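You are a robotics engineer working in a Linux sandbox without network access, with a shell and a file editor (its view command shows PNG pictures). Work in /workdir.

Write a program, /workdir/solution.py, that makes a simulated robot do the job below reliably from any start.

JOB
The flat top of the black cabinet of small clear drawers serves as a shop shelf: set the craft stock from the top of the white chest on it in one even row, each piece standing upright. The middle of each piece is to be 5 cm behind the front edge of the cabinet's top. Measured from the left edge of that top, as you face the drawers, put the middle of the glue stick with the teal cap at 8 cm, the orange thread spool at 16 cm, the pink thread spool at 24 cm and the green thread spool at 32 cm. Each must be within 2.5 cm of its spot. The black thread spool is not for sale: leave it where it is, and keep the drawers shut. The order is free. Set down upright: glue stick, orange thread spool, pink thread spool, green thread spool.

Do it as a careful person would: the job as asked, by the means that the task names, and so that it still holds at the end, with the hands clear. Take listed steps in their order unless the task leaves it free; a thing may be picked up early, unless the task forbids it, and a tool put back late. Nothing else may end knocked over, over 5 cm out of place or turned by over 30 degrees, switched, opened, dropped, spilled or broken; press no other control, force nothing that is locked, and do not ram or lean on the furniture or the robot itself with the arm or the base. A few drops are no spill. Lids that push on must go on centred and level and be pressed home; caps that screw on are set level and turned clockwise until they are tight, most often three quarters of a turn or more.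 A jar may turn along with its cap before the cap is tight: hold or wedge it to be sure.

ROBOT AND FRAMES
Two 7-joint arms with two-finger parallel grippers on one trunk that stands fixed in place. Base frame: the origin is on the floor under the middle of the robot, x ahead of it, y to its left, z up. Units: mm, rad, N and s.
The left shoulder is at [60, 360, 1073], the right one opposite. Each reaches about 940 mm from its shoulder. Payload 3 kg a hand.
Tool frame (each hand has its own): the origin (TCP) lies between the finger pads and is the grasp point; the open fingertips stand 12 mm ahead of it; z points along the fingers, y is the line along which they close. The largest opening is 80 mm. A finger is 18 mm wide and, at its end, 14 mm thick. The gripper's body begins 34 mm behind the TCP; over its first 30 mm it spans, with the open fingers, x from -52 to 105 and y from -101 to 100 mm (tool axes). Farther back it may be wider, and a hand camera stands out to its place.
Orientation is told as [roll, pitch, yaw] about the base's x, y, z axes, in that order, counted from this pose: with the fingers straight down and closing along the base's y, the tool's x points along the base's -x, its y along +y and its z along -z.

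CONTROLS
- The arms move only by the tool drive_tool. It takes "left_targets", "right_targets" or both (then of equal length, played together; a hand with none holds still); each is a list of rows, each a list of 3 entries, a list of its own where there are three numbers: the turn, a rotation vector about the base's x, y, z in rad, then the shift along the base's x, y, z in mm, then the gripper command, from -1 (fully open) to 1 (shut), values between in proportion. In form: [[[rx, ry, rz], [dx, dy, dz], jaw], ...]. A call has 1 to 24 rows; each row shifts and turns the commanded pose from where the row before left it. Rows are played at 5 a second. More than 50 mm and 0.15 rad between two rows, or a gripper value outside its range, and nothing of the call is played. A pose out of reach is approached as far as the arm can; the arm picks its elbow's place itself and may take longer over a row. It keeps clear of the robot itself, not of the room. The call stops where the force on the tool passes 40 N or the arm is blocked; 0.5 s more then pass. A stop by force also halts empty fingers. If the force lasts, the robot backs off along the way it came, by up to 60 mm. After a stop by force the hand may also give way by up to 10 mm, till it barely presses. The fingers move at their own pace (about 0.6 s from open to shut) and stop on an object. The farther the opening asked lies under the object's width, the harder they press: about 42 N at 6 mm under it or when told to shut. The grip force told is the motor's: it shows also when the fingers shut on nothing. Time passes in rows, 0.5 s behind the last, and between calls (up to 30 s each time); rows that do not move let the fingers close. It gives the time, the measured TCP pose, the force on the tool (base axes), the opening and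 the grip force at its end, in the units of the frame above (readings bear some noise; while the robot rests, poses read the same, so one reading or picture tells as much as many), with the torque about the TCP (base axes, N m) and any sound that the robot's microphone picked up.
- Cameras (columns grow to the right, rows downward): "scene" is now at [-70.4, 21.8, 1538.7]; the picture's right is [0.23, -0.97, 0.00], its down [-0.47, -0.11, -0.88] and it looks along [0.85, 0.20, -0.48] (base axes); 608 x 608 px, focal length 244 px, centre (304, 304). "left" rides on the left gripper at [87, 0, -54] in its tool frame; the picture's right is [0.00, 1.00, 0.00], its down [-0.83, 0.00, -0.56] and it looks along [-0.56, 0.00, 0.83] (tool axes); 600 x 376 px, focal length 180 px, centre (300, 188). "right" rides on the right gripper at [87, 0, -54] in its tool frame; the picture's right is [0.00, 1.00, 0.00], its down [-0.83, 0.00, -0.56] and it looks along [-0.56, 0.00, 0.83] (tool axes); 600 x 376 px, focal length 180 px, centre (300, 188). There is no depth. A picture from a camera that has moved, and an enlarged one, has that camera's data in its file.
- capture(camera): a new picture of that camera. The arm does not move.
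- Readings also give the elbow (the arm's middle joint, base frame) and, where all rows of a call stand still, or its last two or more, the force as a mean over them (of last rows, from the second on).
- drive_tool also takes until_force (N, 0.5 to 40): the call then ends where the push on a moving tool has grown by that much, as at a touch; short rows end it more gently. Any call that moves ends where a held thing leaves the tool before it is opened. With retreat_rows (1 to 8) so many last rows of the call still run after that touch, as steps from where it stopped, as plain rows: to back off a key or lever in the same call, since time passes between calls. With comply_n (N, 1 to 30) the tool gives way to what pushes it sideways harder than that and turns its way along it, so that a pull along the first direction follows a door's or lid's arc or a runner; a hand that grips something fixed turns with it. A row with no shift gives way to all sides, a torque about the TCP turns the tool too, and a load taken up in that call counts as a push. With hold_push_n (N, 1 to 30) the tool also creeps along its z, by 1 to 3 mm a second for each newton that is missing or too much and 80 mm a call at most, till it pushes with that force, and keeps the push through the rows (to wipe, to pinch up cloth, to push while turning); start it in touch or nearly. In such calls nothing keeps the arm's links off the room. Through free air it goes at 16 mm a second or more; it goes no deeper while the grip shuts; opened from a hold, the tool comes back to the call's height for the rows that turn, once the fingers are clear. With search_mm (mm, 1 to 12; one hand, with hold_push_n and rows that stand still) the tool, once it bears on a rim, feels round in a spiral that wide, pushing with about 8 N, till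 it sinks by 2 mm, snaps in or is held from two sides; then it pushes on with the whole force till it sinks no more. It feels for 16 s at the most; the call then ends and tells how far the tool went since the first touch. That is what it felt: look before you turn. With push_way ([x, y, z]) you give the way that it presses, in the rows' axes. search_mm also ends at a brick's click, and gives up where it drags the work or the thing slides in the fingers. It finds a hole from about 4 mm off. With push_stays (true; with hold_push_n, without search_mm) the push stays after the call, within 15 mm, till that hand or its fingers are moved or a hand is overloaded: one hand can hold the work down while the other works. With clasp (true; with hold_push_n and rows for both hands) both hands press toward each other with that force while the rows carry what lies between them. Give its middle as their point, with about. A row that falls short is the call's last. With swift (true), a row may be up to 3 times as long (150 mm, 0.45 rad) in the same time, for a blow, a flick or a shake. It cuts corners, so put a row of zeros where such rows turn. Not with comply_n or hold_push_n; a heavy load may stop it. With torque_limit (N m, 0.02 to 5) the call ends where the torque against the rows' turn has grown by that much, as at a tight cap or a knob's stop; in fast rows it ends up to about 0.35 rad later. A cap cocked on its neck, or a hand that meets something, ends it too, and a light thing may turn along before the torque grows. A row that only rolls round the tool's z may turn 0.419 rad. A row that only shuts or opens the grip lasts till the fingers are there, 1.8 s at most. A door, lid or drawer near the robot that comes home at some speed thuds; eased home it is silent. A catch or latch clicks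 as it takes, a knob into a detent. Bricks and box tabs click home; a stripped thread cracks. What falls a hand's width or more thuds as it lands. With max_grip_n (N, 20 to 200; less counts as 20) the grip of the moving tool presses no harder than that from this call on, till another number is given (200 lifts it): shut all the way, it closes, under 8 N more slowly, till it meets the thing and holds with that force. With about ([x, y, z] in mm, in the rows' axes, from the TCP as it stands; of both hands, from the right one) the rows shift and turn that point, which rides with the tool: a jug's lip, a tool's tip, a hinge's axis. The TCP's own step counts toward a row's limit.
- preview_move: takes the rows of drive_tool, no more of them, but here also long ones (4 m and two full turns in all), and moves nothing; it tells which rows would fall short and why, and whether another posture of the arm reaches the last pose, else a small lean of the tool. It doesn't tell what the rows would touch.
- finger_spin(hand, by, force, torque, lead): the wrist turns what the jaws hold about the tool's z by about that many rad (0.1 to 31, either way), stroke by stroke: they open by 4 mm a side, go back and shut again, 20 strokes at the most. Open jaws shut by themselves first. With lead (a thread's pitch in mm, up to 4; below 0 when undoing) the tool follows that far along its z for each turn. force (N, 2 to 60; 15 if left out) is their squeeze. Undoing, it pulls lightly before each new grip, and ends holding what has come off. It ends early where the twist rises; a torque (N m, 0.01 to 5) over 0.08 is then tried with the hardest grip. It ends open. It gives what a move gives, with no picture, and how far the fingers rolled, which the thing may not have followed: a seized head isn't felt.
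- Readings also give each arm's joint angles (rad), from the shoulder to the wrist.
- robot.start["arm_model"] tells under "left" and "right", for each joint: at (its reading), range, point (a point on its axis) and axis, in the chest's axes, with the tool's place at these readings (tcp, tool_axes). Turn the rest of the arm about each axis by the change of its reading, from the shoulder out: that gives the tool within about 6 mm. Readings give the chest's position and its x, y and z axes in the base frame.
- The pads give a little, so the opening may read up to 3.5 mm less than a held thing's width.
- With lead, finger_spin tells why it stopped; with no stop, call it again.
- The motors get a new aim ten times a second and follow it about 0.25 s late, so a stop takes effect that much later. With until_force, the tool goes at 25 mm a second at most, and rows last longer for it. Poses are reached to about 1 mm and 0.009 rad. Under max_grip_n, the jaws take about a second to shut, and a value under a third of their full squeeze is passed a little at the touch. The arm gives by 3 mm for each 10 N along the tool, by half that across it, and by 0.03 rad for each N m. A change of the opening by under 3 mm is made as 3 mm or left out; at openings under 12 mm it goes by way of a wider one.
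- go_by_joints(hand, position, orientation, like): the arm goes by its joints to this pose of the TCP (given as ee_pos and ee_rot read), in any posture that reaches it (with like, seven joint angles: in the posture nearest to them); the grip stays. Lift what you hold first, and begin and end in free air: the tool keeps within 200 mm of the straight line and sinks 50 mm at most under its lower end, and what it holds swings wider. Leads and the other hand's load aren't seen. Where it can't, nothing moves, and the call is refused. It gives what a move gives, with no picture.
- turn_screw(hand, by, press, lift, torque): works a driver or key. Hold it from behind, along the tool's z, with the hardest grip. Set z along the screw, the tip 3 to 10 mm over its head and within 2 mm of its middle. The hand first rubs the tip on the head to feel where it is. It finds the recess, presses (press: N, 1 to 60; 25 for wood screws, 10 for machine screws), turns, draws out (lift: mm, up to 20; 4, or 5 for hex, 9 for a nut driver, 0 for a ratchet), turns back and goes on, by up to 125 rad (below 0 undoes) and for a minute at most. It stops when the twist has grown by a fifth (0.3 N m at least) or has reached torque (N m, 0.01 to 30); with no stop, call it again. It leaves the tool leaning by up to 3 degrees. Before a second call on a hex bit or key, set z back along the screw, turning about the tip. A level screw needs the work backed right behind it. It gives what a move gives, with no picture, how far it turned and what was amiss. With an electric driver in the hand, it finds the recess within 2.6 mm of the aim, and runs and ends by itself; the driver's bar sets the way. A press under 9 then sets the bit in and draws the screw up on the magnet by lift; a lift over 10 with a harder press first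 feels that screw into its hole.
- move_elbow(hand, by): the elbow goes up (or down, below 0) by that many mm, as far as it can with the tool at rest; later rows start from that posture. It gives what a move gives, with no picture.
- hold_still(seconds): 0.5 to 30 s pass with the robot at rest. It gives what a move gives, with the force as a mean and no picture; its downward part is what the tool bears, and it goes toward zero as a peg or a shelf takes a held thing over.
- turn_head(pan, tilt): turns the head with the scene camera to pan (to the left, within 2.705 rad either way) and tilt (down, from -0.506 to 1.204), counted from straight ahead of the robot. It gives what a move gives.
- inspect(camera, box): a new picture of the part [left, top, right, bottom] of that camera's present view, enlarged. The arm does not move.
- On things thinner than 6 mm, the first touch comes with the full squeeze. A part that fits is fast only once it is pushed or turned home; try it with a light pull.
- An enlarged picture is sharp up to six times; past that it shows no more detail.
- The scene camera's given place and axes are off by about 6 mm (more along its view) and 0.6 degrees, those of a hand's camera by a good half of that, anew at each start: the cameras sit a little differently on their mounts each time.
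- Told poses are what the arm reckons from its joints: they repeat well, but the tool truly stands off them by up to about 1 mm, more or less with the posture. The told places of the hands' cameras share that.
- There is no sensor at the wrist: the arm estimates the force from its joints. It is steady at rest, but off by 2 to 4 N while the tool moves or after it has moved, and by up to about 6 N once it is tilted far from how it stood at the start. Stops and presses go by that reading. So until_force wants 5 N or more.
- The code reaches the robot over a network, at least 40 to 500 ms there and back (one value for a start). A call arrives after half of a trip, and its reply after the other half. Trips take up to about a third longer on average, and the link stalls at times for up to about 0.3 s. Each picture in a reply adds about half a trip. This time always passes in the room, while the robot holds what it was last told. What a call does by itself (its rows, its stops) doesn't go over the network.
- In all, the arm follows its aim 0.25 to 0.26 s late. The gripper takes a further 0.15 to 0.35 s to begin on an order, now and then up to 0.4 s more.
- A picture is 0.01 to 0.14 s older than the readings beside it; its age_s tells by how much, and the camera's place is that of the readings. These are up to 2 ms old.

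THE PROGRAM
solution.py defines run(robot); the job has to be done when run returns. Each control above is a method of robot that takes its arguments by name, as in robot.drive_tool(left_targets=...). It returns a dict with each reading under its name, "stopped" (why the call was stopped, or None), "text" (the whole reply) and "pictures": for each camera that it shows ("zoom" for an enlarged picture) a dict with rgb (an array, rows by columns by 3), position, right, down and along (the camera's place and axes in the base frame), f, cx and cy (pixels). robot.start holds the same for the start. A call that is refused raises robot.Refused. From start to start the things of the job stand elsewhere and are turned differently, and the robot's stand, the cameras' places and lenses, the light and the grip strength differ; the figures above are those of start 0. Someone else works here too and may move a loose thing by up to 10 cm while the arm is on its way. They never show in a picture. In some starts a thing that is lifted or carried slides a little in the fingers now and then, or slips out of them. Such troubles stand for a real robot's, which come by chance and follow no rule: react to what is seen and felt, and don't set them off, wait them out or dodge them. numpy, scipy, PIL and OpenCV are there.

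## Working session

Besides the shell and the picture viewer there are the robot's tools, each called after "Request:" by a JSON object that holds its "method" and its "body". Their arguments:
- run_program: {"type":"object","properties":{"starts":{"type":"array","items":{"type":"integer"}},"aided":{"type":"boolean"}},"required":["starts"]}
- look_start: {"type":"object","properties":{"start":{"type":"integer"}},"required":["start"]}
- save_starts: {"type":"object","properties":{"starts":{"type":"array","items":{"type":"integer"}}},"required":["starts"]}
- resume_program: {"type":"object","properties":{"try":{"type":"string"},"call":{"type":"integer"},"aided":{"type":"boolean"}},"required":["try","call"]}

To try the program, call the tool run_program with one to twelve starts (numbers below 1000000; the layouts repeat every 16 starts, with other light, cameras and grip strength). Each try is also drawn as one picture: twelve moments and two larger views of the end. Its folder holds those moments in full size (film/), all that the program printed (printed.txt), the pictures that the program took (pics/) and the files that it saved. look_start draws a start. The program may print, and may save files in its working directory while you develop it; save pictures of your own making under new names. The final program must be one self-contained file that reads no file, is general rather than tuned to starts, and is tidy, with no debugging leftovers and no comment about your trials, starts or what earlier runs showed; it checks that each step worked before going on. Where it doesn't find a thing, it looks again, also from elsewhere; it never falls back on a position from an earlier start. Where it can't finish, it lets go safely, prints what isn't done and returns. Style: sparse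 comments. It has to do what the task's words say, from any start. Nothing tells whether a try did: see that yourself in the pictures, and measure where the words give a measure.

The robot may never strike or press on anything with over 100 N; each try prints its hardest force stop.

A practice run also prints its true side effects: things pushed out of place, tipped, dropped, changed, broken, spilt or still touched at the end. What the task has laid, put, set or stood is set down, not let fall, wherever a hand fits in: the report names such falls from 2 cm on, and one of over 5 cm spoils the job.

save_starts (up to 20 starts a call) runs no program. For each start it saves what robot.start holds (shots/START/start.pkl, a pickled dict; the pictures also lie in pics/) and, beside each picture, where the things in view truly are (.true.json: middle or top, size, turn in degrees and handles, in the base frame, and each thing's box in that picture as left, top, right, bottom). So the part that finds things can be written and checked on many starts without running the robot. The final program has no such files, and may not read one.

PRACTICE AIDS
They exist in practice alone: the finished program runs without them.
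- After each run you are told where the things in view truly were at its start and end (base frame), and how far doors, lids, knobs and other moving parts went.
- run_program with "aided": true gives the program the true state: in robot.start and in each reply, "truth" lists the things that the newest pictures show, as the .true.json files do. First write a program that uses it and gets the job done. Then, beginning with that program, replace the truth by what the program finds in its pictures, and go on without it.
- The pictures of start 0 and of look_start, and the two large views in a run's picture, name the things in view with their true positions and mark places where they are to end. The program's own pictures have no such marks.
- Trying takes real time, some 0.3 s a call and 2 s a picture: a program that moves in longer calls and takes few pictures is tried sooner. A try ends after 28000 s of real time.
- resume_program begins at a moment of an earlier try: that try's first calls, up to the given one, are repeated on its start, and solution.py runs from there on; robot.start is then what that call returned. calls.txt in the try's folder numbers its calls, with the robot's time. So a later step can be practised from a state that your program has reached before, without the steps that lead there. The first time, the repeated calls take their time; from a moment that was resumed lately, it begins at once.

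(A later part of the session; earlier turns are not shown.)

View /workdir/dev/m.png

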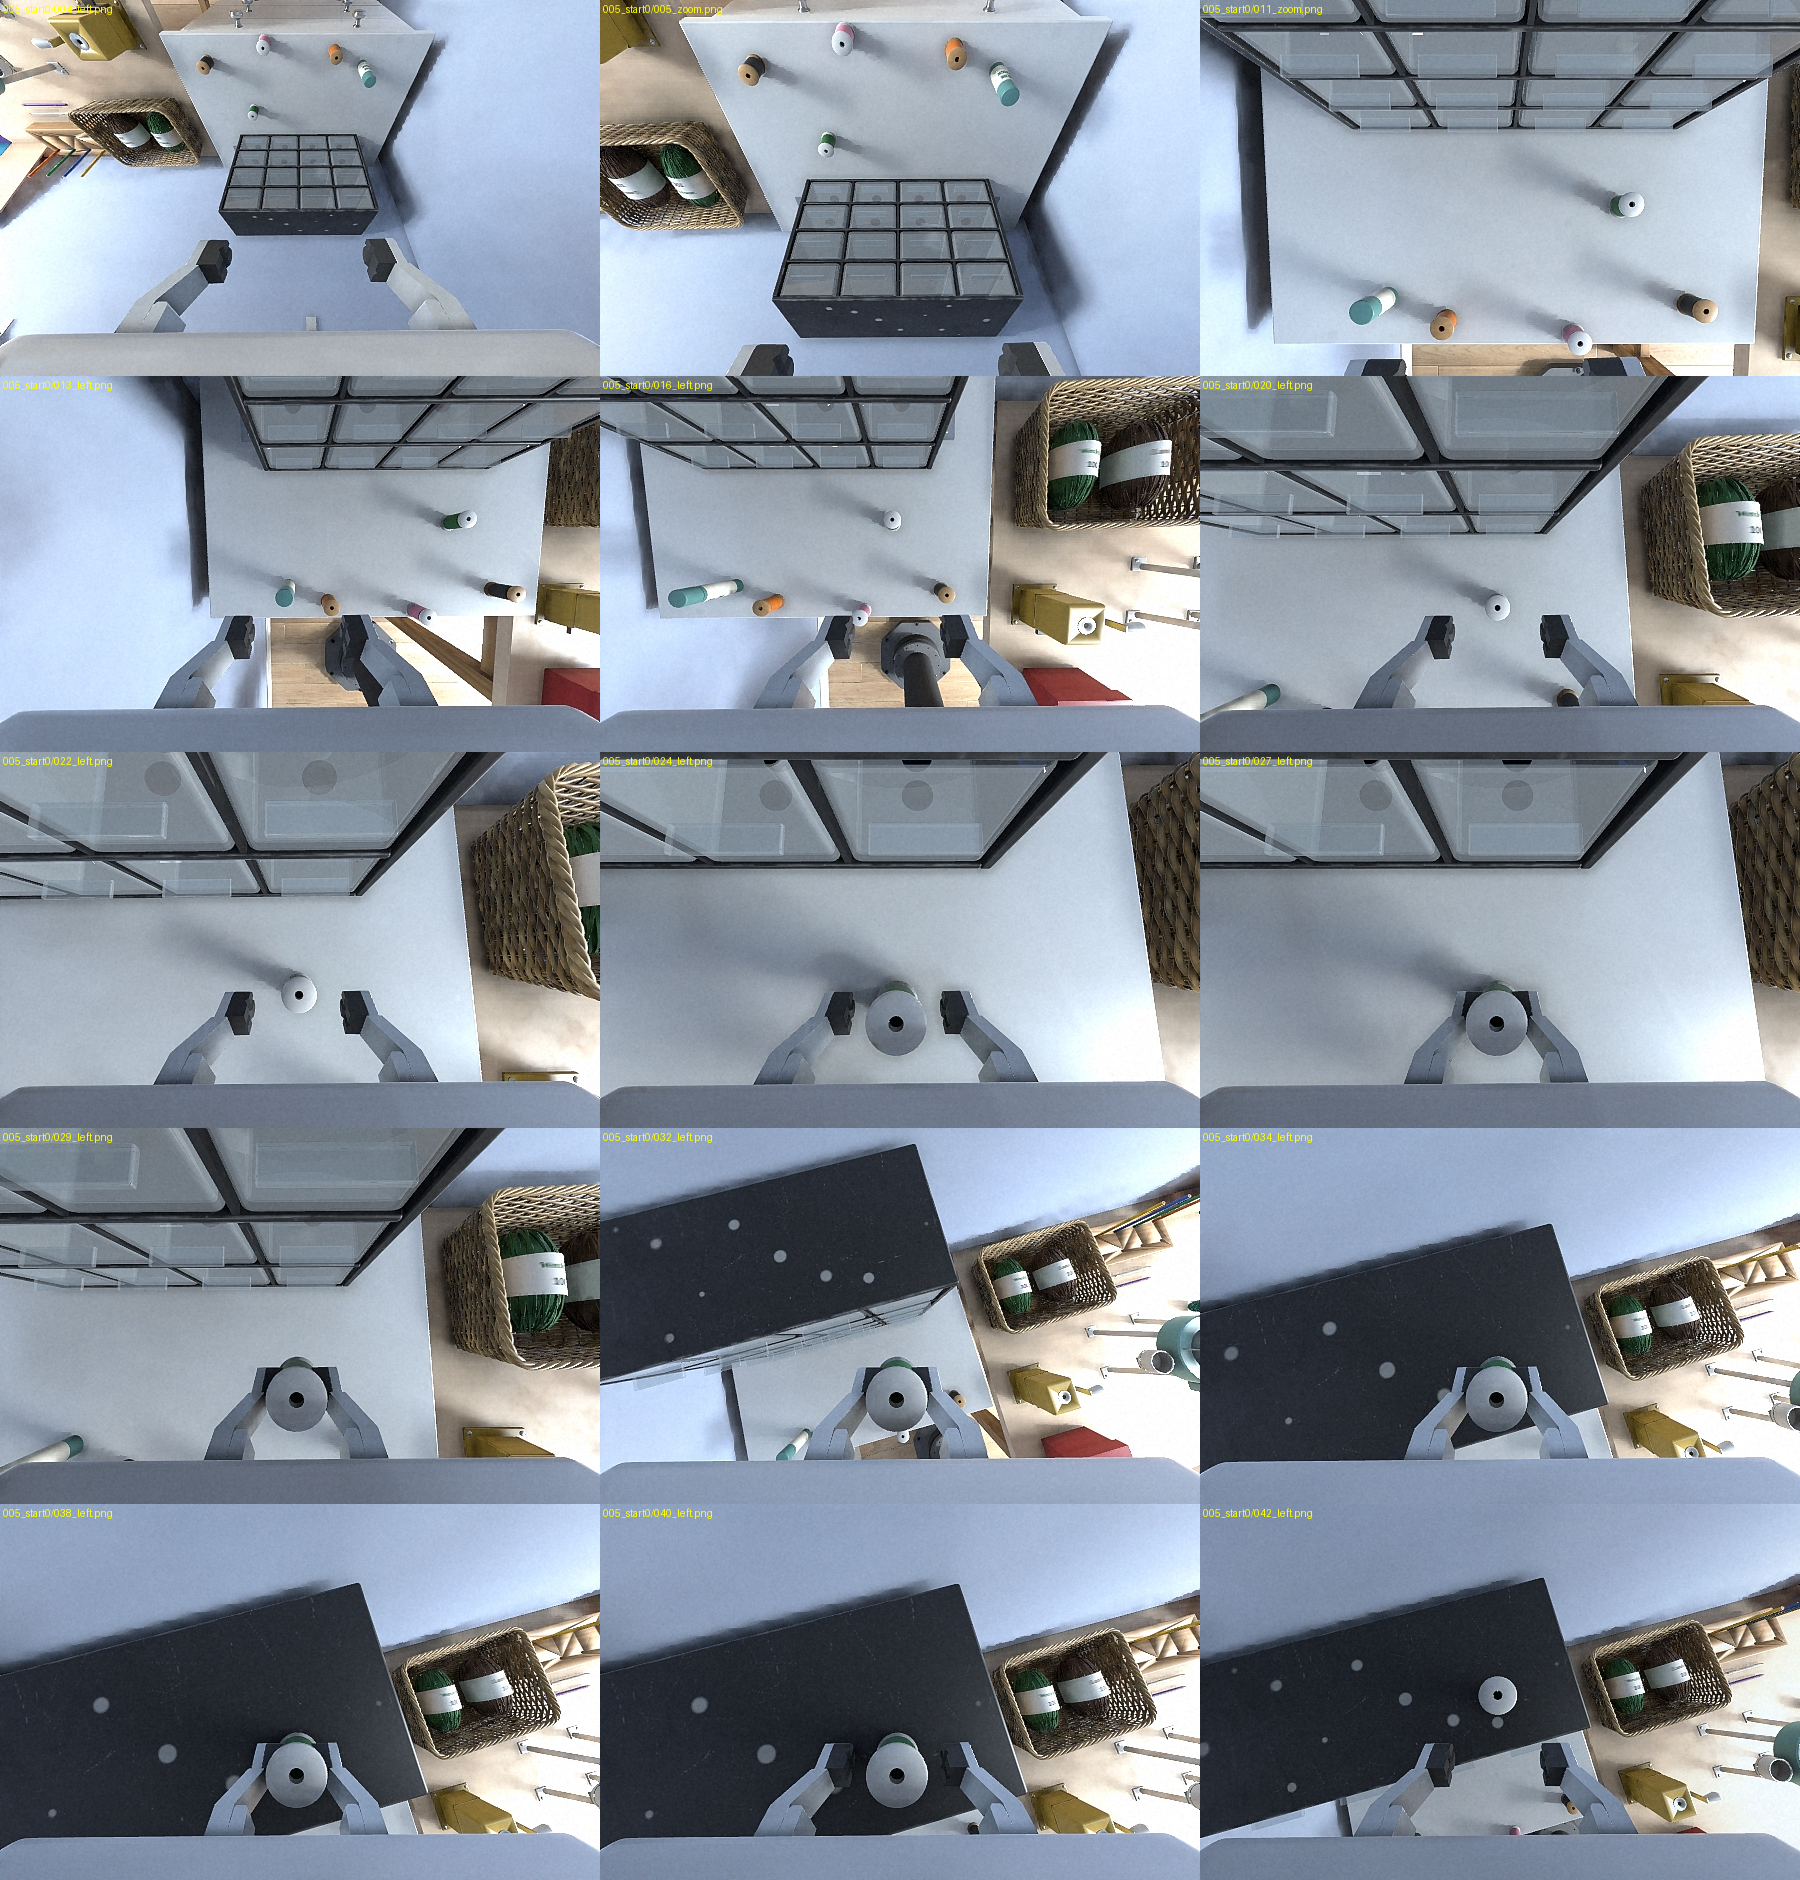

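```bash
cd /workdir; cat > dev/quiet.py <<'EOF'

import builtins
def print(*a):
    with open('dbg.txt','a') as f: builtins.print(*a,file=f)
EOF
cat dev/parts/1_head.py dev/parts/3_plan.py dev/parts/4_motion.py dev/quiet.py dev/aided1.py > solution.py
```

```text
(no output)
```

Request:
{"method": "run_program", "body": {"starts": [1,2,3,4,5,6,8,10,13,15], "aided": true}}

```text
start 1: the program ran to its end; ended at 141 s after 103 calls; force stops 0; side effects: none; picture: runs/006_start1/film.png
truly, at the start (base frame, mm): glue stick middle [614.0, 360.0, 861.0], turned -90.0 degrees; button cabinet top top [908.0, 200.0, 1120.0], turned -90.0 degrees; thread spool middle [724.0, 328.0, 841.0], turned 146.0 degrees; thread spool middle [665.0, 141.0, 841.0], turned 170.0 degrees; thread spool middle [691.0, 30.0, 841.0], turned -172.0 degrees
truly, at the end (base frame, mm): glue stick middle [878.0, 320.0, 1161.0], turned -120.0 degrees; button cabinet top top [908.0, 200.0, 1120.0], turned -90.0 degrees; thread spool middle [877.0, 241.0, 1141.0], turned 131.0 degrees; thread spool middle [880.0, 159.0, 1141.0], turned 151.0 degrees; thread spool middle [878.0, 80.0, 1141.0], turned 106.0 degrees; glue stick cap middle [878.0, 320.0, 1200.0], turned -120.0 degrees; top third button cabinet drawer middle [903.0, 151.0, 1068.0], slid to 0.0 (shut 0.0, open 125.0); top second button cabinet drawer middle [903.0, 248.0, 1068.0], slid to 0.0 (shut 0.0, open 125.0); top right button cabinet drawer middle [903.0, 54.0, 1068.0], slid to 0.0 (shut 0.0, open 125.0); top left button cabinet drawer middle [903.0, 345.0, 1068.0], slid to 0.0 (shut 0.0, open 125.0); second third button cabinet drawer middle [903.0, 151.0, 995.0], slid to 0.0 (shut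 0.0, open 125.0); second second button cabinet drawer middle [903.0, 248.0, 995.0], slid to 0.0 (shut 0.0, open 125.0); knitting pattern book middle [875.0, 200.0, 1543.0], turned -90.0 degrees; pattern book front half middle [875.0, 200.0, 1549.0], turned to -0.0 degrees (shut 0.0, open 180.0); second right button cabinet drawer middle [903.0, 54.0, 995.0], slid to 0.0 (shut 0.0, open 125.0); second left button cabinet drawer middle [903.0, 345.0, 995.0], slid to 0.0 (shut 0.0, open 125.0)
truly, parts that move: pattern book front half turns from 0 (shut) to 180 (open) degrees: -0 at the start, -0 to -0 on the way, -0 at the end; top third button cabinet drawer slides from 0 (shut) to 125 (open) mm: 0 at the start, 0 to 0 on the way, 0 at the end; top second button cabinet drawer slides from 0 (shut) to 125 (open) mm: 0 at the start, 0 to 0 on the way, 0 at the end; top left button cabinet drawer slides from 0 (shut) to 125 (open) mm: 0 at the start, 0 to 0 on the way, 0 at the end; second second button cabinet drawer slides from 0 (shut) to 125 (open) mm: 0 at the start, 0 to 0 on the way, 0 at the end; top right button cabinet drawer slides from 0 (shut) to 125 (open) mm: 0 at the start, 0 to 0 on the way, 0 at the end; second third button cabinet drawer slides from 0 (shut) to 125 (open) mm: 0 at the start, 0 to 0 on the way, 0 at the end; second left button cabinet drawer slides from 0 (shut) to 125 (open) mm: 0 at the start, 0 to 0 on the way, 0 at the end

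start 2: the program ran to its end; ended at 159 s after 103 calls; force stops 0; side effects: none; picture: runs/006_start2/film.png
truly, at the start (base frame, mm): glue stick middle [601.0, 360.0, 861.0], turned -90.0 degrees; button cabinet top top [908.0, 200.0, 1120.0], turned -90.0 degrees; thread spool middle [574.0, 270.0, 841.0], turned -103.0 degrees; thread spool middle [681.0, 82.0, 841.0], turned 77.0 degrees; thread spool middle [644.0, 33.0, 841.0], turned 0.0 degrees; glue stick cap middle [601.0, 360.0, 900.0], turned -90.0 degrees
truly, at the end (base frame, mm): glue stick middle [878.0, 320.0, 1161.0], turned -120.0 degrees; button cabinet top top [908.0, 200.0, 1120.0], turned -90.0 degrees; thread spool middle [879.0, 240.0, 1141.0], turned -110.0 degrees; thread spool middle [878.0, 160.0, 1141.0], turned 60.0 degrees; thread spool middle [879.0, 81.0, 1141.0], turned -37.0 degrees; glue stick cap middle [878.0, 320.0, 1200.0], turned -120.0 degrees; top second button cabinet drawer middle [903.0, 248.0, 1068.0], slid to 0.0 (shut 0.0, open 125.0); top third button cabinet drawer middle [903.0, 151.0, 1068.0], slid to 0.0 (shut 0.0, open 125.0); top left button cabinet drawer middle [903.0, 345.0, 1068.0], slid to 0.0 (shut 0.0, open 125.0); top right button cabinet drawer middle [903.0, 54.0, 1068.0], slid to 0.0 (shut 0.0, open 125.0); second second button cabinet drawer middle [903.0, 248.0, 995.0], slid to 0.0 (shut 0.0, open 125.0); second third button cabinet drawer middle [903.0, 151.0, 995.0], slid to 0.0 (shut 0.0, open 125.0); knitting pattern book middle [875.0, 200.0, 1543.0], turned -90.0 degrees; pattern book front half middle [875.0, 200.0, 1549.0], turned to -0.0 degrees (shut 0.0, open 180.0); second left button cabinet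 drawer middle [903.0, 345.0, 995.0], slid to 0.0 (shut 0.0, open 125.0); second right button cabinet drawer middle [903.0, 54.0, 995.0], slid to 0.0 (shut 0.0, open 125.0)
truly, parts that move: pattern book front half turns from 0 (shut) to 180 (open) degrees: -0 at the start, -0 to -0 on the way, -0 at the end; top third button cabinet drawer slides from 0 (shut) to 125 (open) mm: 0 at the start, 0 to 0 on the way, 0 at the end; top second button cabinet drawer slides from 0 (shut) to 125 (open) mm: 0 at the start, 0 to 0 on the way, 0 at the end; top left button cabinet drawer slides from 0 (shut) to 125 (open) mm: 0 at the start, 0 to 0 on the way, 0 at the end; second second button cabinet drawer slides from 0 (shut) to 125 (open) mm: 0 at the start, 0 to 0 on the way, 0 at the end; top right button cabinet drawer slides from 0 (shut) to 125 (open) mm: 0 at the start, 0 to 0 on the way, 0 at the end; second third button cabinet drawer slides from 0 (shut) to 125 (open) mm: 0 at the start, 0 to 0 on the way, 0 at the end; second left button cabinet drawer slides from 0 (shut) to 125 (open) mm: 0 at the start, 0 to 0 on the way, 0 at the end

start 3: the program ran to its end; ended at 163 s after 105 calls; force stops 0; side effects: none; picture: runs/006_start3/film.png
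truly, at the start (base frame, mm): glue stick middle [585.0, 410.0, 861.0], turned -90.0 degrees; button cabinet top top [908.0, 250.0, 1120.0], turned -90.0 degrees; thread spool middle [624.0, 269.0, 841.0], turned 26.0 degrees; thread spool middle [597.0, 177.0, 841.0], turned -100.0 degrees; thread spool middle [648.0, 79.0, 841.0], turned -101.0 degrees; right window sash middle [142.0, 702.0, 1540.0], turned to 0.0 degrees (shut 0.0, open 80.0)
truly, at the end (base frame, mm): glue stick middle [878.0, 370.0, 1161.0], turned -112.0 degrees; button cabinet top top [908.0, 250.0, 1120.0], turned -90.0 degrees; thread spool middle [878.0, 290.0, 1141.0], turned 19.0 degrees; thread spool middle [878.0, 210.0, 1141.0], turned -108.0 degrees; thread spool middle [878.0, 130.0, 1141.0], turned 109.0 degrees; glue stick cap middle [878.0, 370.0, 1200.0], turned -112.0 degrees; top second button cabinet drawer middle [903.0, 299.0, 1068.0], slid to 0.0 (shut 0.0, open 125.0); top third button cabinet drawer middle [903.0, 202.0, 1068.0], slid to 0.0 (shut 0.0, open 125.0); top left button cabinet drawer middle [903.0, 396.0, 1068.0], slid to 0.0 (shut 0.0, open 125.0); top right button cabinet drawer middle [903.0, 105.0, 1068.0], slid to 0.0 (shut 0.0, open 125.0); second second button cabinet drawer middle [903.0, 299.0, 995.0], slid to 0.0 (shut 0.0, open 125.0); second third button cabinet drawer middle [903.0, 202.0, 995.0], slid to 0.0 (shut 0.0, open 125.0); knitting pattern book middle [875.0, 250.0, 1543.0], turned -90.0 degrees; pattern book front half middle [875.0, 250.0, 1549.0], turned to -0.0 degrees (shut 0.0, open 180.0); second left button cabinet drawer middle [903.0, 396.0, 995.0], slid to 0.0 (shut 0.0, open 125.0); second right button cabinet drawer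 middle [903.0, 105.0, 995.0], slid to 0.0 (shut 0.0, open 125.0)
truly, parts that move: right window sash turns from 0 (shut) to 80 (open) degrees: 0 at the start, 0 to 0 on the way, 0 at the end; pattern book front half turns from 0 (shut) to 180 (open) degrees: -0 at the start, -0 to -0 on the way, -0 at the end; top third button cabinet drawer slides from 0 (shut) to 125 (open) mm: 0 at the start, 0 to 0 on the way, 0 at the end; top second button cabinet drawer slides from 0 (shut) to 125 (open) mm: 0 at the start, 0 to 0 on the way, 0 at the end; top left button cabinet drawer slides from 0 (shut) to 125 (open) mm: 0 at the start, 0 to 0 on the way, 0 at the end; second second button cabinet drawer slides from 0 (shut) to 125 (open) mm: 0 at the start, 0 to 0 on the way, 0 at the end; top right button cabinet drawer slides from 0 (shut) to 125 (open) mm: 0 at the start, 0 to 0 on the way, 0 at the end; second third button cabinet drawer slides from 0 (shut) to 125 (open) mm: 0 at the start, 0 to 0 on the way, 0 at the end

start 4: the program crashed; ended at 75 s after 46 calls; force stops 0; side effects: thread spool tipped; picture: runs/006_start4/film.png
truly, at the start (base frame, mm): glue stick middle [684.0, 410.0, 861.0], turned -90.0 degrees; button cabinet top top [908.0, 250.0, 1120.0], turned -90.0 degrees; thread spool middle [709.0, 357.0, 841.0], turned 90.0 degrees; thread spool middle [647.0, 189.0, 841.0], turned -180.0 degrees; thread spool middle [675.0, 116.0, 841.0], turned 14.0 degrees; part-used ball of yarn middle [820.0, 40.0, 1561.0], turned 50.0 degrees
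truly, at the end (base frame, mm): glue stick middle [684.0, 410.0, 861.0], turned -90.0 degrees; button cabinet top top [908.0, 250.0, 1120.0], turned -90.0 degrees; thread spool middle [709.0, 357.0, 841.0], turned 90.0 degrees; thread spool middle [803.0, 264.0, 834.0], turned 113.0 degrees; thread spool middle [877.0, 130.0, 1141.0], turned -61.0 degrees; glue stick cap middle [684.0, 410.0, 900.0], turned -90.0 degrees; top third button cabinet drawer middle [903.0, 201.0, 1068.0], slid to 0.0 (shut 0.0, open 125.0); top second button cabinet drawer middle [903.0, 298.0, 1068.0], slid to 0.0 (shut 0.0, open 125.0); second third button cabinet drawer middle [903.0, 201.0, 995.0], slid to 0.0 (shut 0.0, open 125.0); second second button cabinet drawer middle [903.0, 298.0, 995.0], slid to 0.0 (shut 0.0, open 125.0); button middle [875.0, 201.0, 906.0], turned -90.0 degrees; top right button cabinet drawer middle [903.0, 104.0, 1068.0], slid to 0.0 (shut 0.0, open 125.0); button middle [875.0, 298.0, 906.0], turned -90.0 degrees; second right button cabinet drawer middle [903.0, 104.0, 995.0], slid to 0.0 (shut 0.0, open 125.0); third third button cabinet drawer middle [903.0, 201.0, 922.0], slid to 0.0 (shut 0.0, open 125.0); third second button cabinet drawer middle [903.0, 298.0, 922.0], slid to 0.0 (shut 0.0, open 125.0)
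truly, parts that move: pattern book front half turns from 0 (shut) to 180 (open) degrees: -0 at the start, -0 to -0 on the way, -0 at the end; top third button cabinet drawer slides from 0 (shut) to 125 (open) mm: 0 at the start, 0 to 0 on the way, 0 at the end; top second button cabinet drawer slides from 0 (shut) to 125 (open) mm: 0 at the start, 0 to 0 on the way, 0 at the end; top left button cabinet drawer slides from 0 (shut) to 125 (open) mm: 0 at the start, 0 to 0 on the way, 0 at the end; second second button cabinet drawer slides from 0 (shut) to 125 (open) mm: 0 at the start, 0 to 0 on the way, 0 at the end; top right button cabinet drawer slides from 0 (shut) to 125 (open) mm: 0 at the start, 0 to 0 on the way, 0 at the end; second third button cabinet drawer slides from 0 (shut) to 125 (open) mm: 0 at the start, 0 to 0 on the way, 0 at the end; second left button cabinet drawer slides from 0 (shut) to 125 (open) mm: 0 at the start, 0 to 0 on the way, 0 at the end
Traceback (most recent call last):
  File "solution.py", line 496, in run
    hand.go(m.to_place[:2]); look('before',show=n)
    ~~~~~~~^^^^^^^^^^^^^^^^
  File "solution.py", line 411, in go
    raise Trouble(f"the hand did not get there ({stopped or 'out of reach'})")
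<run_path>.Trouble: the hand did not get there (stopped in row 6 (left hand): the held thing left the tool; the commanded pose is now the measured one)

start 5: the program ran to its end; ended at 141 s after 103 calls; force stops 0; side effects: none; picture: runs/006_start5/film.png
truly, at the start (base frame, mm): glue stick middle [667.0, 360.0, 861.0], turned -90.0 degrees; button cabinet top top [908.0, 200.0, 1120.0], turned -90.0 degrees; thread spool middle [717.0, 322.0, 841.0], turned 167.0 degrees; thread spool middle [681.0, 168.0, 841.0], turned -13.0 degrees; thread spool middle [589.0, 55.0, 841.0], turned 117.0 degrees; knitting pattern book middle [875.0, 200.0, 1543.0], turned -90.0 degrees; pattern book front half middle [875.0, 200.0, 1549.0], turned to -0.0 degrees (shut 0.0, open 180.0)
truly, at the end (base frame, mm): glue stick middle [879.0, 320.0, 1161.0], turned -119.0 degrees; button cabinet top top [908.0, 200.0, 1120.0], turned -90.0 degrees; thread spool middle [878.0, 239.0, 1141.0], turned 160.0 degrees; thread spool middle [878.0, 159.0, 1141.0], turned -43.0 degrees; thread spool middle [879.0, 81.0, 1141.0], turned 109.0 degrees; glue stick cap middle [879.0, 320.0, 1200.0], turned -119.0 degrees; top third button cabinet drawer middle [903.0, 152.0, 1068.0], slid to 0.0 (shut 0.0, open 125.0); top second button cabinet drawer middle [903.0, 249.0, 1068.0], slid to 0.0 (shut 0.0, open 125.0); top right button cabinet drawer middle [903.0, 55.0, 1068.0], slid to 0.0 (shut 0.0, open 125.0); top left button cabinet drawer middle [903.0, 346.0, 1068.0], slid to 0.0 (shut 0.0, open 125.0); second third button cabinet drawer middle [903.0, 152.0, 995.0], slid to 0.0 (shut 0.0, open 125.0); second second button cabinet drawer middle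 [903.0, 249.0, 995.0], slid to 0.0 (shut 0.0, open 125.0); knitting pattern book middle [875.0, 200.0, 1543.0], turned -90.0 degrees; pattern book front half middle [875.0, 200.0, 1549.0], turned to -0.0 degrees (shut 0.0, open 180.0); second right button cabinet drawer middle [903.0, 55.0, 995.0], slid to 0.0 (shut 0.0, open 125.0); second left button cabinet drawer middle [903.0, 346.0, 995.0], slid to 0.0 (shut 0.0, open 125.0)
truly, parts that move: pattern book front half turns from 0 (shut) to 180 (open) degrees: -0 at the start, -0 to -0 on the way, -0 at the end; top second button cabinet drawer slides from 0 (shut) to 125 (open) mm: 0 at the start, 0 to 0 on the way, 0 at the end; top third button cabinet drawer slides from 0 (shut) to 125 (open) mm: 0 at the start, 0 to 0 on the way, 0 at the end; top left button cabinet drawer slides from 0 (shut) to 125 (open) mm: 0 at the start, 0 to 0 on the way, 0 at the end; second second button cabinet drawer slides from 0 (shut) to 125 (open) mm: 0 at the start, 0 to 0 on the way, 0 at the end; top right button cabinet drawer slides from 0 (shut) to 125 (open) mm: 0 at the start, 0 to 0 on the way, 0 at the end; second third button cabinet drawer slides from 0 (shut) to 125 (open) mm: 0 at the start, 0 to 0 on the way, 0 at the end; second left button cabinet drawer slides from 0 (shut) to 125 (open) mm: 0 at the start, 0 to 0 on the way, 0 at the end

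start 6: the program crashed; ended at 101 s after 68 calls; force stops 0; side effects: thread spool tipped; thread spool was dropped, not set down; thread spool was let fall 6 cm into its place; picture: runs/006_start6/film.png
truly, at the start (base frame, mm): glue stick middle [672.0, 360.0, 861.0], turned -90.0 degrees; button cabinet top top [958.0, 200.0, 1120.0], turned -90.0 degrees; thread spool middle [775.0, 246.0, 841.0], turned -152.0 degrees; thread spool middle [711.0, 164.0, 841.0], turned 103.0 degrees; thread spool middle [781.0, 84.0, 841.0], turned 128.0 degrees
truly, at the end (base frame, mm): glue stick middle [672.0, 360.0, 861.0], turned -90.0 degrees; button cabinet top top [958.0, 200.0, 1120.0], turned -90.0 degrees; thread spool middle [818.0, 244.0, 858.0], turned -164.0 degrees; thread spool middle [929.0, 160.0, 1141.0], turned 87.0 degrees; thread spool middle [929.0, 81.0, 1141.0], turned 67.0 degrees; top second button cabinet drawer middle [953.0, 248.0, 1068.0], slid to 0.0 (shut 0.0, open 125.0); top third button cabinet drawer middle [953.0, 151.0, 1068.0], slid to 0.0 (shut 0.0, open 125.0); top left button cabinet drawer middle [953.0, 345.0, 1068.0], slid to 0.0 (shut 0.0, open 125.0); second second button cabinet drawer middle [953.0, 248.0, 995.0], slid to 0.0 (shut 0.0, open 125.0); second third button cabinet drawer middle [953.0, 151.0, 995.0], slid to 0.0 (shut 0.0, open 125.0); second left button cabinet drawer middle [953.0, 345.0, 995.0], slid to 0.0 (shut 0.0, open 125.0); top right button cabinet drawer middle [953.0, 54.0, 1068.0], slid to 0.0 (shut 0.0, open 125.0); third second button cabinet drawer middle [953.0, 248.0, 922.0], slid to 0.0 (shut 0.0, open 125.0); second right button cabinet drawer middle [953.0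, 54.0, 995.0], slid to 0.0 (shut 0.0, open 125.0); button middle [925.0, 248.0, 906.0], turned -90.0 degrees; third third button cabinet drawer middle [953.0, 151.0, 922.0], slid to 0.0 (shut 0.0, open 125.0)
truly, parts that move: pattern book front half turns from 0 (shut) to 180 (open) degrees: -0 at the start, -0 to -0 on the way, -0 at the end; top third button cabinet drawer slides from 0 (shut) to 125 (open) mm: 0 at the start, 0 to 0 on the way, 0 at the end; top second button cabinet drawer slides from 0 (shut) to 125 (open) mm: 0 at the start, 0 to 0 on the way, 0 at the end; top left button cabinet drawer slides from 0 (shut) to 125 (open) mm: 0 at the start, 0 to 0 on the way, 0 at the end; second second button cabinet drawer slides from 0 (shut) to 125 (open) mm: 0 at the start, 0 to 0 on the way, 0 at the end; top right button cabinet drawer slides from 0 (shut) to 125 (open) mm: 0 at the start, 0 to 0 on the way, 0 at the end; second third button cabinet drawer slides from 0 (shut) to 125 (open) mm: 0 at the start, 0 to 0 on the way, 0 at the end; second left button cabinet drawer slides from 0 (shut) to 125 (open) mm: 0 at the start, 0 to 0 on the way, 0 at the end
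Traceback (most recent call last):
  File "solution.py", line 496, in run
    hand.go(m.to_place[:2]); look('before',show=n)
    ~~~~~~~^^^^^^^^^^^^^^^^
  File "solution.py", line 411, in go
    raise Trouble(f"the hand did not get there ({stopped or 'out of reach'})")
<run_path>.Trouble: the hand did not get there (stopped in row 17 (left hand): the held thing left the tool; the commanded pose is now the measured one)

start 8: the program ran to its end; ended at 141 s after 103 calls; force stops 0; side effects: none; picture: runs/006_start8/film.png
truly, at the start (base frame, mm): glue stick middle [722.0, 410.0, 861.0], turned -90.0 degrees; button cabinet top top [958.0, 250.0, 1120.0], turned -90.0 degrees; thread spool middle [736.0, 346.0, 841.0], turned 165.0 degrees; thread spool middle [627.0, 166.0, 841.0], turned -138.0 degrees; thread spool middle [833.0, 88.0, 841.0], turned -40.0 degrees
truly, at the end (base frame, mm): glue stick middle [929.0, 370.0, 1161.0], turned -120.0 degrees; button cabinet top top [958.0, 250.0, 1120.0], turned -90.0 degrees; thread spool middle [929.0, 289.0, 1141.0], turned 97.0 degrees; thread spool middle [928.0, 210.0, 1141.0], turned -146.0 degrees; thread spool middle [928.0, 129.0, 1141.0], turned -33.0 degrees; glue stick cap middle [929.0, 370.0, 1200.0], turned -120.0 degrees; top third button cabinet drawer middle [953.0, 202.0, 1068.0], slid to 0.0 (shut 0.0, open 125.0); top second button cabinet drawer middle [953.0, 299.0, 1068.0], slid to 0.0 (shut 0.0, open 125.0); top right button cabinet drawer middle [953.0, 105.0, 1068.0], slid to 0.0 (shut 0.0, open 125.0); top left button cabinet drawer middle [953.0, 396.0, 1068.0], slid to 0.0 (shut 0.0, open 125.0); second third button cabinet drawer middle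 [953.0, 202.0, 995.0], slid to 0.0 (shut 0.0, open 125.0); second second button cabinet drawer middle [953.0, 299.0, 995.0], slid to 0.0 (shut 0.0, open 125.0); knitting pattern book middle [925.0, 250.0, 1543.0], turned -90.0 degrees; pattern book front half middle [925.0, 250.0, 1549.0], turned to -0.0 degrees (shut 0.0, open 180.0); second right button cabinet drawer middle [953.0, 105.0, 995.0], slid to 0.0 (shut 0.0, open 125.0); second left button cabinet drawer middle [953.0, 396.0, 995.0], slid to 0.0 (shut 0.0, open 125.0)
truly, parts that move: pattern book front half turns from 0 (shut) to 180 (open) degrees: -0 at the start, -0 to -0 on the way, -0 at the end; top third button cabinet drawer slides from 0 (shut) to 125 (open) mm: 0 at the start, 0 to 0 on the way, 0 at the end; top second button cabinet drawer slides from 0 (shut) to 125 (open) mm: 0 at the start, 0 to 0 on the way, 0 at the end; top left button cabinet drawer slides from 0 (shut) to 125 (open) mm: 0 at the start, 0 to 0 on the way, 0 at the end; second second button cabinet drawer slides from 0 (shut) to 125 (open) mm: 0 at the start, 0 to 0 on the way, 0 at the end; top right button cabinet drawer slides from 0 (shut) to 125 (open) mm: 0 at the start, 0 to 0 on the way, 0 at the end; second third button cabinet drawer slides from 0 (shut) to 125 (open) mm: 0 at the start, 0 to 0 on the way, 0 at the end; second left button cabinet drawer slides from 0 (shut) to 125 (open) mm: 0 at the start, 0 to 0 on the way, 0 at the end

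start 10: the program ran to its end; ended at 144 s after 103 calls; force stops 0; side effects: none; picture: runs/006_start10/film.png
truly, at the start (base frame, mm): glue stick middle [648.0, 327.0, 861.0], turned -90.0 degrees; button cabinet top top [908.0, 200.0, 1120.0], turned -90.0 degrees; thread spool middle [719.0, 295.0, 841.0], turned -105.0 degrees; thread spool middle [680.0, 111.0, 841.0], turned -126.0 degrees; thread spool middle [600.0, 58.0, 841.0], turned 85.0 degrees; part-used ball of yarn middle [820.0, -10.0, 1561.0], turned 50.0 degrees
truly, at the end (base frame, mm): glue stick middle [878.0, 320.0, 1161.0], turned -120.0 degrees; button cabinet top top [908.0, 200.0, 1120.0], turned -90.0 degrees; thread spool middle [879.0, 240.0, 1141.0], turned -113.0 degrees; thread spool middle [878.0, 160.0, 1141.0], turned -141.0 degrees; thread spool middle [878.0, 80.0, 1141.0], turned 62.0 degrees; glue stick cap middle [878.0, 320.0, 1200.0], turned -120.0 degrees; top second button cabinet drawer middle [903.0, 248.0, 1068.0], slid to 0.0 (shut 0.0, open 125.0); top third button cabinet drawer middle [903.0, 151.0, 1068.0], slid to 0.0 (shut 0.0, open 125.0); top left button cabinet drawer middle [903.0, 345.0, 1068.0], slid to 0.0 (shut 0.0, open 125.0); top right button cabinet drawer middle [903.0, 54.0, 1068.0], slid to 0.0 (shut 0.0, open 125.0); second second button cabinet drawer middle [903.0, 248.0, 995.0], slid to 0.0 (shut 0.0, open 125.0); second third button cabinet drawer middle [903.0, 151.0, 995.0], slid to 0.0 (shut 0.0, open 125.0); knitting pattern book middle [875.0, 200.0, 1543.0], turned -90.0 degrees; pattern book front half middle [875.0, 200.0, 1549.0], turned to -0.0 degrees (shut 0.0, open 180.0); second left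 button cabinet drawer middle [903.0, 345.0, 995.0], slid to 0.0 (shut 0.0, open 125.0); second right button cabinet drawer middle [903.0, 54.0, 995.0], slid to 0.0 (shut 0.0, open 125.0)
truly, parts that move: pattern book front half turns from 0 (shut) to 180 (open) degrees: -0 at the start, -0 to -0 on the way, -0 at the end; top third button cabinet drawer slides from 0 (shut) to 125 (open) mm: 0 at the start, 0 to 0 on the way, 0 at the end; top second button cabinet drawer slides from 0 (shut) to 125 (open) mm: 0 at the start, 0 to 0 on the way, 0 at the end; top left button cabinet drawer slides from 0 (shut) to 125 (open) mm: 0 at the start, 0 to 0 on the way, 0 at the end; second second button cabinet drawer slides from 0 (shut) to 125 (open) mm: 0 at the start, 0 to 0 on the way, 0 at the end; top right button cabinet drawer slides from 0 (shut) to 125 (open) mm: 0 at the start, 0 to 0 on the way, 0 at the end; second third button cabinet drawer slides from 0 (shut) to 125 (open) mm: 0 at the start, 0 to 0 on the way, 0 at the end; second left button cabinet drawer slides from 0 (shut) to 125 (open) mm: 0 at the start, 0 to 0 on the way, 0 at the end

start 13: the program ran to its end; ended at 158 s after 103 calls; force stops 0; side effects: none; picture: runs/006_start13/film.png
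truly, at the start (base frame, mm): glue stick middle [614.0, 360.0, 861.0], turned -90.0 degrees; button cabinet top top [908.0, 200.0, 1120.0], turned -90.0 degrees; thread spool middle [703.0, 230.0, 841.0], turned -74.0 degrees; thread spool middle [686.0, 111.0, 841.0], turned -75.0 degrees; thread spool middle [770.0, 88.0, 841.0], turned 127.0 degrees; part-used ball of yarn middle [820.0, -10.0, 1561.0], turned 50.0 degrees
truly, at the end (base frame, mm): glue stick middle [879.0, 319.0, 1161.0], turned -120.0 degrees; button cabinet top top [908.0, 200.0, 1120.0], turned -90.0 degrees; thread spool middle [879.0, 239.0, 1141.0], turned -96.0 degrees; thread spool middle [880.0, 162.0, 1141.0], turned -89.0 degrees; thread spool middle [877.0, 79.0, 1141.0], turned 134.0 degrees; glue stick cap middle [879.0, 319.0, 1200.0], turned -120.0 degrees; top second button cabinet drawer middle [903.0, 249.0, 1068.0], slid to 0.0 (shut 0.0, open 125.0); top third button cabinet drawer middle [903.0, 152.0, 1068.0], slid to 0.0 (shut 0.0, open 125.0); top left button cabinet drawer middle [903.0, 346.0, 1068.0], slid to 0.0 (shut 0.0, open 125.0); top right button cabinet drawer middle [903.0, 55.0, 1068.0], slid to 0.0 (shut 0.0, open 125.0); second second button cabinet drawer middle [903.0, 249.0, 995.0], slid to 0.0 (shut 0.0, open 125.0); second third button cabinet drawer middle [903.0, 152.0, 995.0], slid to 0.0 (shut 0.0, open 125.0); knitting pattern book middle [875.0, 200.0, 1543.0], turned -90.0 degrees; pattern book front half middle [875.0, 200.0, 1549.0], turned to -0.0 degrees (shut 0.0, open 180.0); second left button cabinet drawer middle [903.0, 346.0, 995.0], slid to 0.0 (shut 0.0, open 125.0); second right button cabinet drawer middle [903.0, 55.0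, 995.0], slid to 0.0 (shut 0.0, open 125.0)
truly, parts that move: pattern book front half turns from 0 (shut) to 180 (open) degrees: -0 at the start, -0 to -0 on the way, -0 at the end; top second button cabinet drawer slides from 0 (shut) to 125 (open) mm: 0 at the start, 0 to 0 on the way, 0 at the end; top third button cabinet drawer slides from 0 (shut) to 125 (open) mm: 0 at the start, 0 to 0 on the way, 0 at the end; top left button cabinet drawer slides from 0 (shut) to 125 (open) mm: 0 at the start, 0 to 0 on the way, 0 at the end; second second button cabinet drawer slides from 0 (shut) to 125 (open) mm: 0 at the start, 0 to 0 on the way, 0 at the end; top right button cabinet drawer slides from 0 (shut) to 125 (open) mm: 0 at the start, 0 to 0 on the way, 0 at the end; second third button cabinet drawer slides from 0 (shut) to 125 (open) mm: 0 at the start, 0 to 0 on the way, 0 at the end; second left button cabinet drawer slides from 0 (shut) to 125 (open) mm: 0 at the start, 0 to 0 on the way, 0 at the end

start 15: the program ran to its end; ended at 147 s after 103 calls; force stops 0; side effects: none; picture: runs/006_start15/film.png
truly, at the start (base frame, mm): glue stick middle [591.0, 360.0, 861.0], turned -90.0 degrees; button cabinet top top [908.0, 200.0, 1120.0], turned -90.0 degrees; thread spool middle [668.0, 275.0, 841.0], turned -112.0 degrees; thread spool middle [681.0, 122.0, 841.0], turned 49.0 degrees; thread spool middle [652.0, 38.0, 841.0], turned -96.0 degrees; part-used ball of yarn middle [820.0, -10.0, 1561.0], turned 50.0 degrees; glue stick cap middle [591.0, 360.0, 900.0], turned -90.0 degrees
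truly, at the end (base frame, mm): glue stick middle [877.0, 321.0, 1161.0], turned -120.0 degrees; button cabinet top top [908.0, 200.0, 1120.0], turned -90.0 degrees; thread spool middle [878.0, 242.0, 1141.0], turned -180.0 degrees; thread spool middle [878.0, 161.0, 1141.0], turned 34.0 degrees; thread spool middle [878.0, 80.0, 1141.0], turned -118.0 degrees; glue stick cap middle [877.0, 321.0, 1200.0], turned -120.0 degrees; top second button cabinet drawer middle [903.0, 248.0, 1068.0], slid to 0.0 (shut 0.0, open 125.0); top third button cabinet drawer middle [903.0, 151.0, 1068.0], slid to 0.0 (shut 0.0, open 125.0); top left button cabinet drawer middle [903.0, 345.0, 1068.0], slid to 0.0 (shut 0.0, open 125.0); top right button cabinet drawer middle [903.0, 54.0, 1068.0], slid to 0.0 (shut 0.0, open 125.0); second second button cabinet drawer middle [903.0, 248.0, 995.0], slid to 0.0 (shut 0.0, open 125.0); second third button cabinet drawer middle [903.0, 151.0, 995.0], slid to 0.0 (shut 0.0, open 125.0); knitting pattern book middle [875.0, 200.0, 1543.0], turned -90.0 degrees; pattern book front half middle [875.0, 200.0, 1549.0], turned to -0.0 degrees (shut 0.0, open 180.0); second left button cabinet drawer middle [903.0, 345.0, 995.0], slid to 0.0 (shut 0.0, open 125.0); second right button cabinet drawer middle [903.0, 54.0, 995.0], slid to 0.0 (shut 0.0, open 125.0)
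truly, parts that move: pattern book front half turns from 0 (shut) to 180 (open) degrees: -0 at the start, -0 to -0 on the way, -0 at the end; top second button cabinet drawer slides from 0 (shut) to 125 (open) mm: 0 at the start, 0 to 0 on the way, 0 at the end; top third button cabinet drawer slides from 0 (shut) to 125 (open) mm: 0 at the start, 0 to 0 on the way, 0 at the end; top left button cabinet drawer slides from 0 (shut) to 125 (open) mm: 0 at the start, 0 to 0 on the way, 0 at the end; second second button cabinet drawer slides from 0 (shut) to 125 (open) mm: 0 at the start, 0 to 0 on the way, 0 at the end; top right button cabinet drawer slides from 0 (shut) to 125 (open) mm: 0 at the start, 0 to 0 on the way, 0 at the end; second third button cabinet drawer slides from 0 (shut) to 125 (open) mm: 0 at the start, 0 to 0 on the way, 0 at the end; second left button cabinet drawer slides from 0 (shut) to 125 (open) mm: 0 at the start, 0 to 0 on the way, 0 at the end
```

```bash
cd /workdir; for s in 4 6; do echo == $s; tail -9 runs/006_start$s/dbg.txt; tail -4 runs/006_start$s/calls.txt; done; grep -H MOVED runs/006*/dbg.txt; grep -h -E "touch" runs/006*/dbg.txt | cut -c1-62 | head -40 | paste - - ; python3 - <<'EOF'
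import glob,re,numpy as np
for f in sorted(glob.glob('runs/006*/dbg.txt')):
    ref=None
    for l in open(f):
        m=re.match(r'\s+(\w+) in tool \[(.*?)\] tilt (\d+).* w ([\d.]+)',l)
        if not m: continue
        v=np.array(m[2].split(),float)
        if m[1]=='shut': ref=v;w=float(m[4])
        if m[1] in('lifted','before','above','down') and (np.linalg.norm(v-ref)>1.7 or int(m[3])>1 or abs(float(m[4])-w)>.3): print(f,l.strip(),ref)
EOF
```

```text
== 4
    open in tool [-1.8  0.3  5.4] tilt 0 at [877.0, 130.0, 1141.0] w 52.0 t 53.8
    back in tool [-2.  -0.  64.8] tilt 0 at [877.0, 130.0, 1141.0] w 52.0 t 56.2
pink thread spool 16.3 [645. 189. 846.  45.   0.] [ 876.  210. 1146.   45.   -8.]
    high in tool [-87.8   1.1  89.4] tilt 0 at [647.0, 189.0, 841.0] w 52.0 t 63.5
    low in tool [-44.1  -0.1  47.7] tilt 0 at [647.0, 189.0, 841.0] w 52.0 t 65.1
    at in tool [-2.3  0.4  5.1] tilt 0 at [647.0, 189.0, 841.0] w 52.0 t 67.6
    joints [ 0.25   0.485 -0.009  2.054 -2.365  0.232 -0.585]
    shut in tool [-1.3  0.2  4.3] tilt 0 at [647.0, 189.0, 842.0] w 16.0 t 69.8
    lifted in tool [-1.1  0.5  5. ] tilt 0 at [647.0, 188.0, 962.0] w 16.0 t 72.5
43 70.0 s capture
44 72.5 s drive_tool
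45 72.7 s capture
46 74.7 s drive_tool
== 6
    open in tool [-0.7 -0.2  5. ] tilt 0 at [929.0, 160.0, 1141.0] w 51.8 t 79.4
    back in tool [-0.5 -0.8 64.5] tilt 0 at [929.0, 160.0, 1141.0] w 51.8 t 81.6
orange thread spool 16.3 [773. 246. 846.  40.  15.] [ 926.  240. 1146.   40.  -15.]
    high in tool [-79.3  -0.3  96.8] tilt 0 at [775.0, 246.0, 841.0] w 51.8 t 88.1
    low in tool [-39.8  -0.4  51.6] tilt 0 at [775.0, 246.0, 841.0] w 51.8 t 89.5
    at in tool [-2.4  0.9  4.9] tilt 0 at [775.0, 246.0, 841.0] w 51.8 t 91.8
    joints [ 0.545  0.777 -0.508  1.819 -0.895 -0.017 -1.702]
    shut in tool [-1.6 -0.1  4.4] tilt 0 at [775.0, 247.0, 842.0] w 16.0 t 93.8
    lifted in tool [-1.9 -0.4  4.8] tilt 7 at [774.0, 246.0, 961.0] w 16.2 t 96.3
65 93.9 s capture
66 96.3 s drive_tool
67 96.5 s capture
68 100.9 s drive_tool
runs/006_start1/dbg.txt:   MOVED black thread spool [611. -20. 820.] [604.0, -20.0, 841.0] 0
runs/006_start10/dbg.txt:   MOVED black thread spool [611. -20. 820.] [638.0, -53.0, 841.0] 0
runs/006_start13/dbg.txt:   MOVED black thread spool [611. -20. 820.] [604.0, -20.0, 841.0] 0
runs/006_start15/dbg.txt:   MOVED black thread spool [611. -20. 820.] [581.0, -20.0, 841.0] 0
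runs/006_start2/dbg.txt:   MOVED black thread spool [611. -20. 820.] [591.0, -20.0, 841.0] 0
runs/006_start3/dbg.txt:   MOVED black thread spool [611.  30. 820.] [575.0, 30.0, 841.0] 0
runs/006_start4/dbg.txt:   MOVED black thread spool [611.  30. 820.] [674.0, 30.0, 841.0] 0
runs/006_start5/dbg.txt:   MOVED black thread spool [611. -20. 820.] [657.0, -20.0, 841.0] 0
runs/006_start8/dbg.txt:   MOVED black thread spool [661.  30. 820.] [712.0, 30.0, 841.0] 0
    touch True [-0.7  0.5 -2.1] [-0.9, 0.3, 1.1] [ 0.281  0.77	    touch True [ 0.5 -0.1  1.1] [-0.7, -0.7, 1.7] [ 0.258  0.6
    touch True [-0.7  0.7 -0.4] [-0.8, -2.1, 1.3] [ 0.187  0.7	    touch True [-0.1  0.1 -0.3] [0.2, -0.9, 1.3] [-0.061  0.47
    touch True [-0.4  0.1 -0.2] [0.8, 0.4, -1.1] [ 0.311  0.77	    touch True [-0.2  0.  -0.5] [0.1, -0.3, 0.6] [ 0.305  0.61
    touch True [-0.3 -0.2 -0.3] [-0.9, -0.8, 2.0] [ 0.014  0.4	    touch True [ 0.3 -1.1 -0.4] [0.0, 1.8, 1.0] [ 0.22   0.539
    touch True [-0.  -0.4 -0.5] [-3.5, 0.7, 1.6] [ 0.284  0.61	    touch True [-0.7 -0.5 -0.6] [-3.5, 1.1, 0.2] [ 0.483  0.73
    touch True [ 0.1 -0.9 -1.4] [-1.7, -0.2, 1.4] [ 0.419  0.5	    touch True [ 0.5 -0.7 -0.3] [-1.3, -1.4, 0.0] [ 0.105  0.4
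    touch True [-0.6 -0.6 -0.1] [0.1, 0.8, 0.5] [ 0.237  0.778	    touch True [ 0.2  0.3 -0.7] [-0.3, 1.5, 1.8] [ 0.194  0.60
    touch True [-0.2  0.6 -0.5] [-0.8, 0.3, 0.6] [ 0.195  0.52	    touch True [-0.6 -0.1  0.4] [0.4, 1.0, 2.3] [-0.103  0.48 
    touch True [ 0.9 -0.7 -0.9] [3.2, 2.9, 0.8] [ 0.15   0.585	    touch True [-0.2 -0.1  0. ] [3.1, 0.7, 1.2] [-0.133  0.485
    touch True [ 0.5  0.6 -0.6] [1.5, 1.0, 1.7] [ 0.124  0.806	    touch True [-0.7 -0.6 -1.1] [2.4, 1.2, 1.7] [ 0.079  0.639
    touch True [-0.7 -0.3 -0.9] [-0.6, -0.9, 0.0] [ 0.36   0.6	    touch True [ 0.   0.2 -0.9] [-0.8, 0.0, 1.4] [ 0.328  0.55
    touch True [ 0.1 -0.1 -0.6] [0.2, -0.6, 0.3] [ 0.407  0.56	    touch True [-0.4 -0.7  0.3] [0.3, -1.8, 1.1] [ 0.091  0.47
    touch True [-0.7  0.1  0. ] [-1.3, 0.2, -1.0] [ 0.312  0.7	    touch True [-0.3  0.5 -0.7] [0.9, -2.6, 2.5] [ 0.346  0.71
    touch True [-0.  -0.4 -2.2] [0.7, -3.5, 2.1] [ 0.325  0.61	    touch True [-0.3 -0.2  0.1] [2.1, -4.9, 1.4] [ 0.056  0.47
    touch True [ 0.1 -0.8 -1.4] [1.0, -3.5, 2.1] [ 0.257  0.54	    touch True [ 0.   0.4 -0. ] [0.9, -1.1, 0.5] [ 0.225  0.94
    touch True [ 0.   0.1 -1.1] [0.1, -1.0, 0.3] [ 0.169  0.82	    touch True [-0.2  0.3 -0.8] [-0.1, -0.7, 1.2] [ 1.750e-01 
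    touch True [-0.4 -0.2 -0.6] [-0.4, -1.2, 2.5] [ 0.393  0.8	    touch True [-0.4 -0.4 -0.5] [-0.5, -0.2, 2.3] [ 0.169  0.7
    touch True [0.3 0.4 0. ] [0.6, -0.5, 3.3] [-0.098  0.651  	
runs/006_start1/dbg.txt lifted in tool [-0.3  0.6  3.5] tilt 2 at [691.0, 30.0, 963.0] w 16.1 t 36.2 [-0.4  0.7  2.9]
runs/006_start1/dbg.txt before in tool [0.5 0.3 3.6] tilt 2 at [769.0, 79.0, 1189.0] w 16.1 t 41.6 [-0.4  0.7  2.9]
runs/006_start1/dbg.txt above in tool [ 0.2 -1.3  3.1] tilt 2 at [879.0, 81.0, 1166.0] w 16.1 t 44.2 [-0.4  0.7  2.9]
runs/006_start1/dbg.txt down in tool [ 0.4 -0.7  3.2] tilt 2 at [878.0, 81.0, 1142.0] w 16.1 t 48.0 [-0.4  0.7  2.9]
runs/006_start1/dbg.txt before in tool [-2.1 -0.1  4.1] tilt 7 at [767.0, 161.0, 1187.0] w 16.1 t 70.9 [-1.7  0.7  3.8]
runs/006_start1/dbg.txt above in tool [-1.7  0.3  3.9] tilt 8 at [877.0, 160.0, 1164.0] w 16.1 t 73.2 [-1.7  0.7  3.8]
runs/006_start1/dbg.txt down in tool [-2.4  0.3  3.7] tilt 7 at [877.0, 160.0, 1143.0] w 16.1 t 76.6 [-1.7  0.7  3.8]
runs/006_start1/dbg.txt down in tool [-10.1   0.1   9. ] tilt 0 at [878.0, 320.0, 1162.0] w 23.9 t 132.3 [-12.2   0.9   9. ]
runs/006_start10/dbg.txt above in tool [-1.9  0.5  5.9] tilt 0 at [878.0, 79.0, 1163.0] w 16.1 t 44.7 [-1.4  0.1  4.2]
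runs/006_start15/dbg.txt before in tool [-1.4 -1.3  5.6] tilt 1 at [768.0, 161.0, 1187.0] w 16.0 t 72.7 [-0.9 -0.7  4. ]
runs/006_start2/dbg.txt lifted in tool [-1.4 -0.1  3.3] tilt 2 at [573.0, 270.0, 963.0] w 16.2 t 39.9 [-1.1 -0.3  4. ]
runs/006_start2/dbg.txt before in tool [-1.1 -0.2  4.3] tilt 2 at [768.0, 240.0, 1187.0] w 16.2 t 44.4 [-1.1 -0.3  4. ]
runs/006_start5/dbg.txt above in tool [-11.1   0.2  10.1] tilt 0 at [878.0, 319.0, 1184.0] w 24.0 t 100.1 [-10.6   0.5   8.4]
runs/006_start6/dbg.txt lifted in tool [-1.9 -0.4  4.8] tilt 7 at [774.0, 246.0, 961.0] w 16.2 t 96.3 [-1.6 -0.1  4.4]
```

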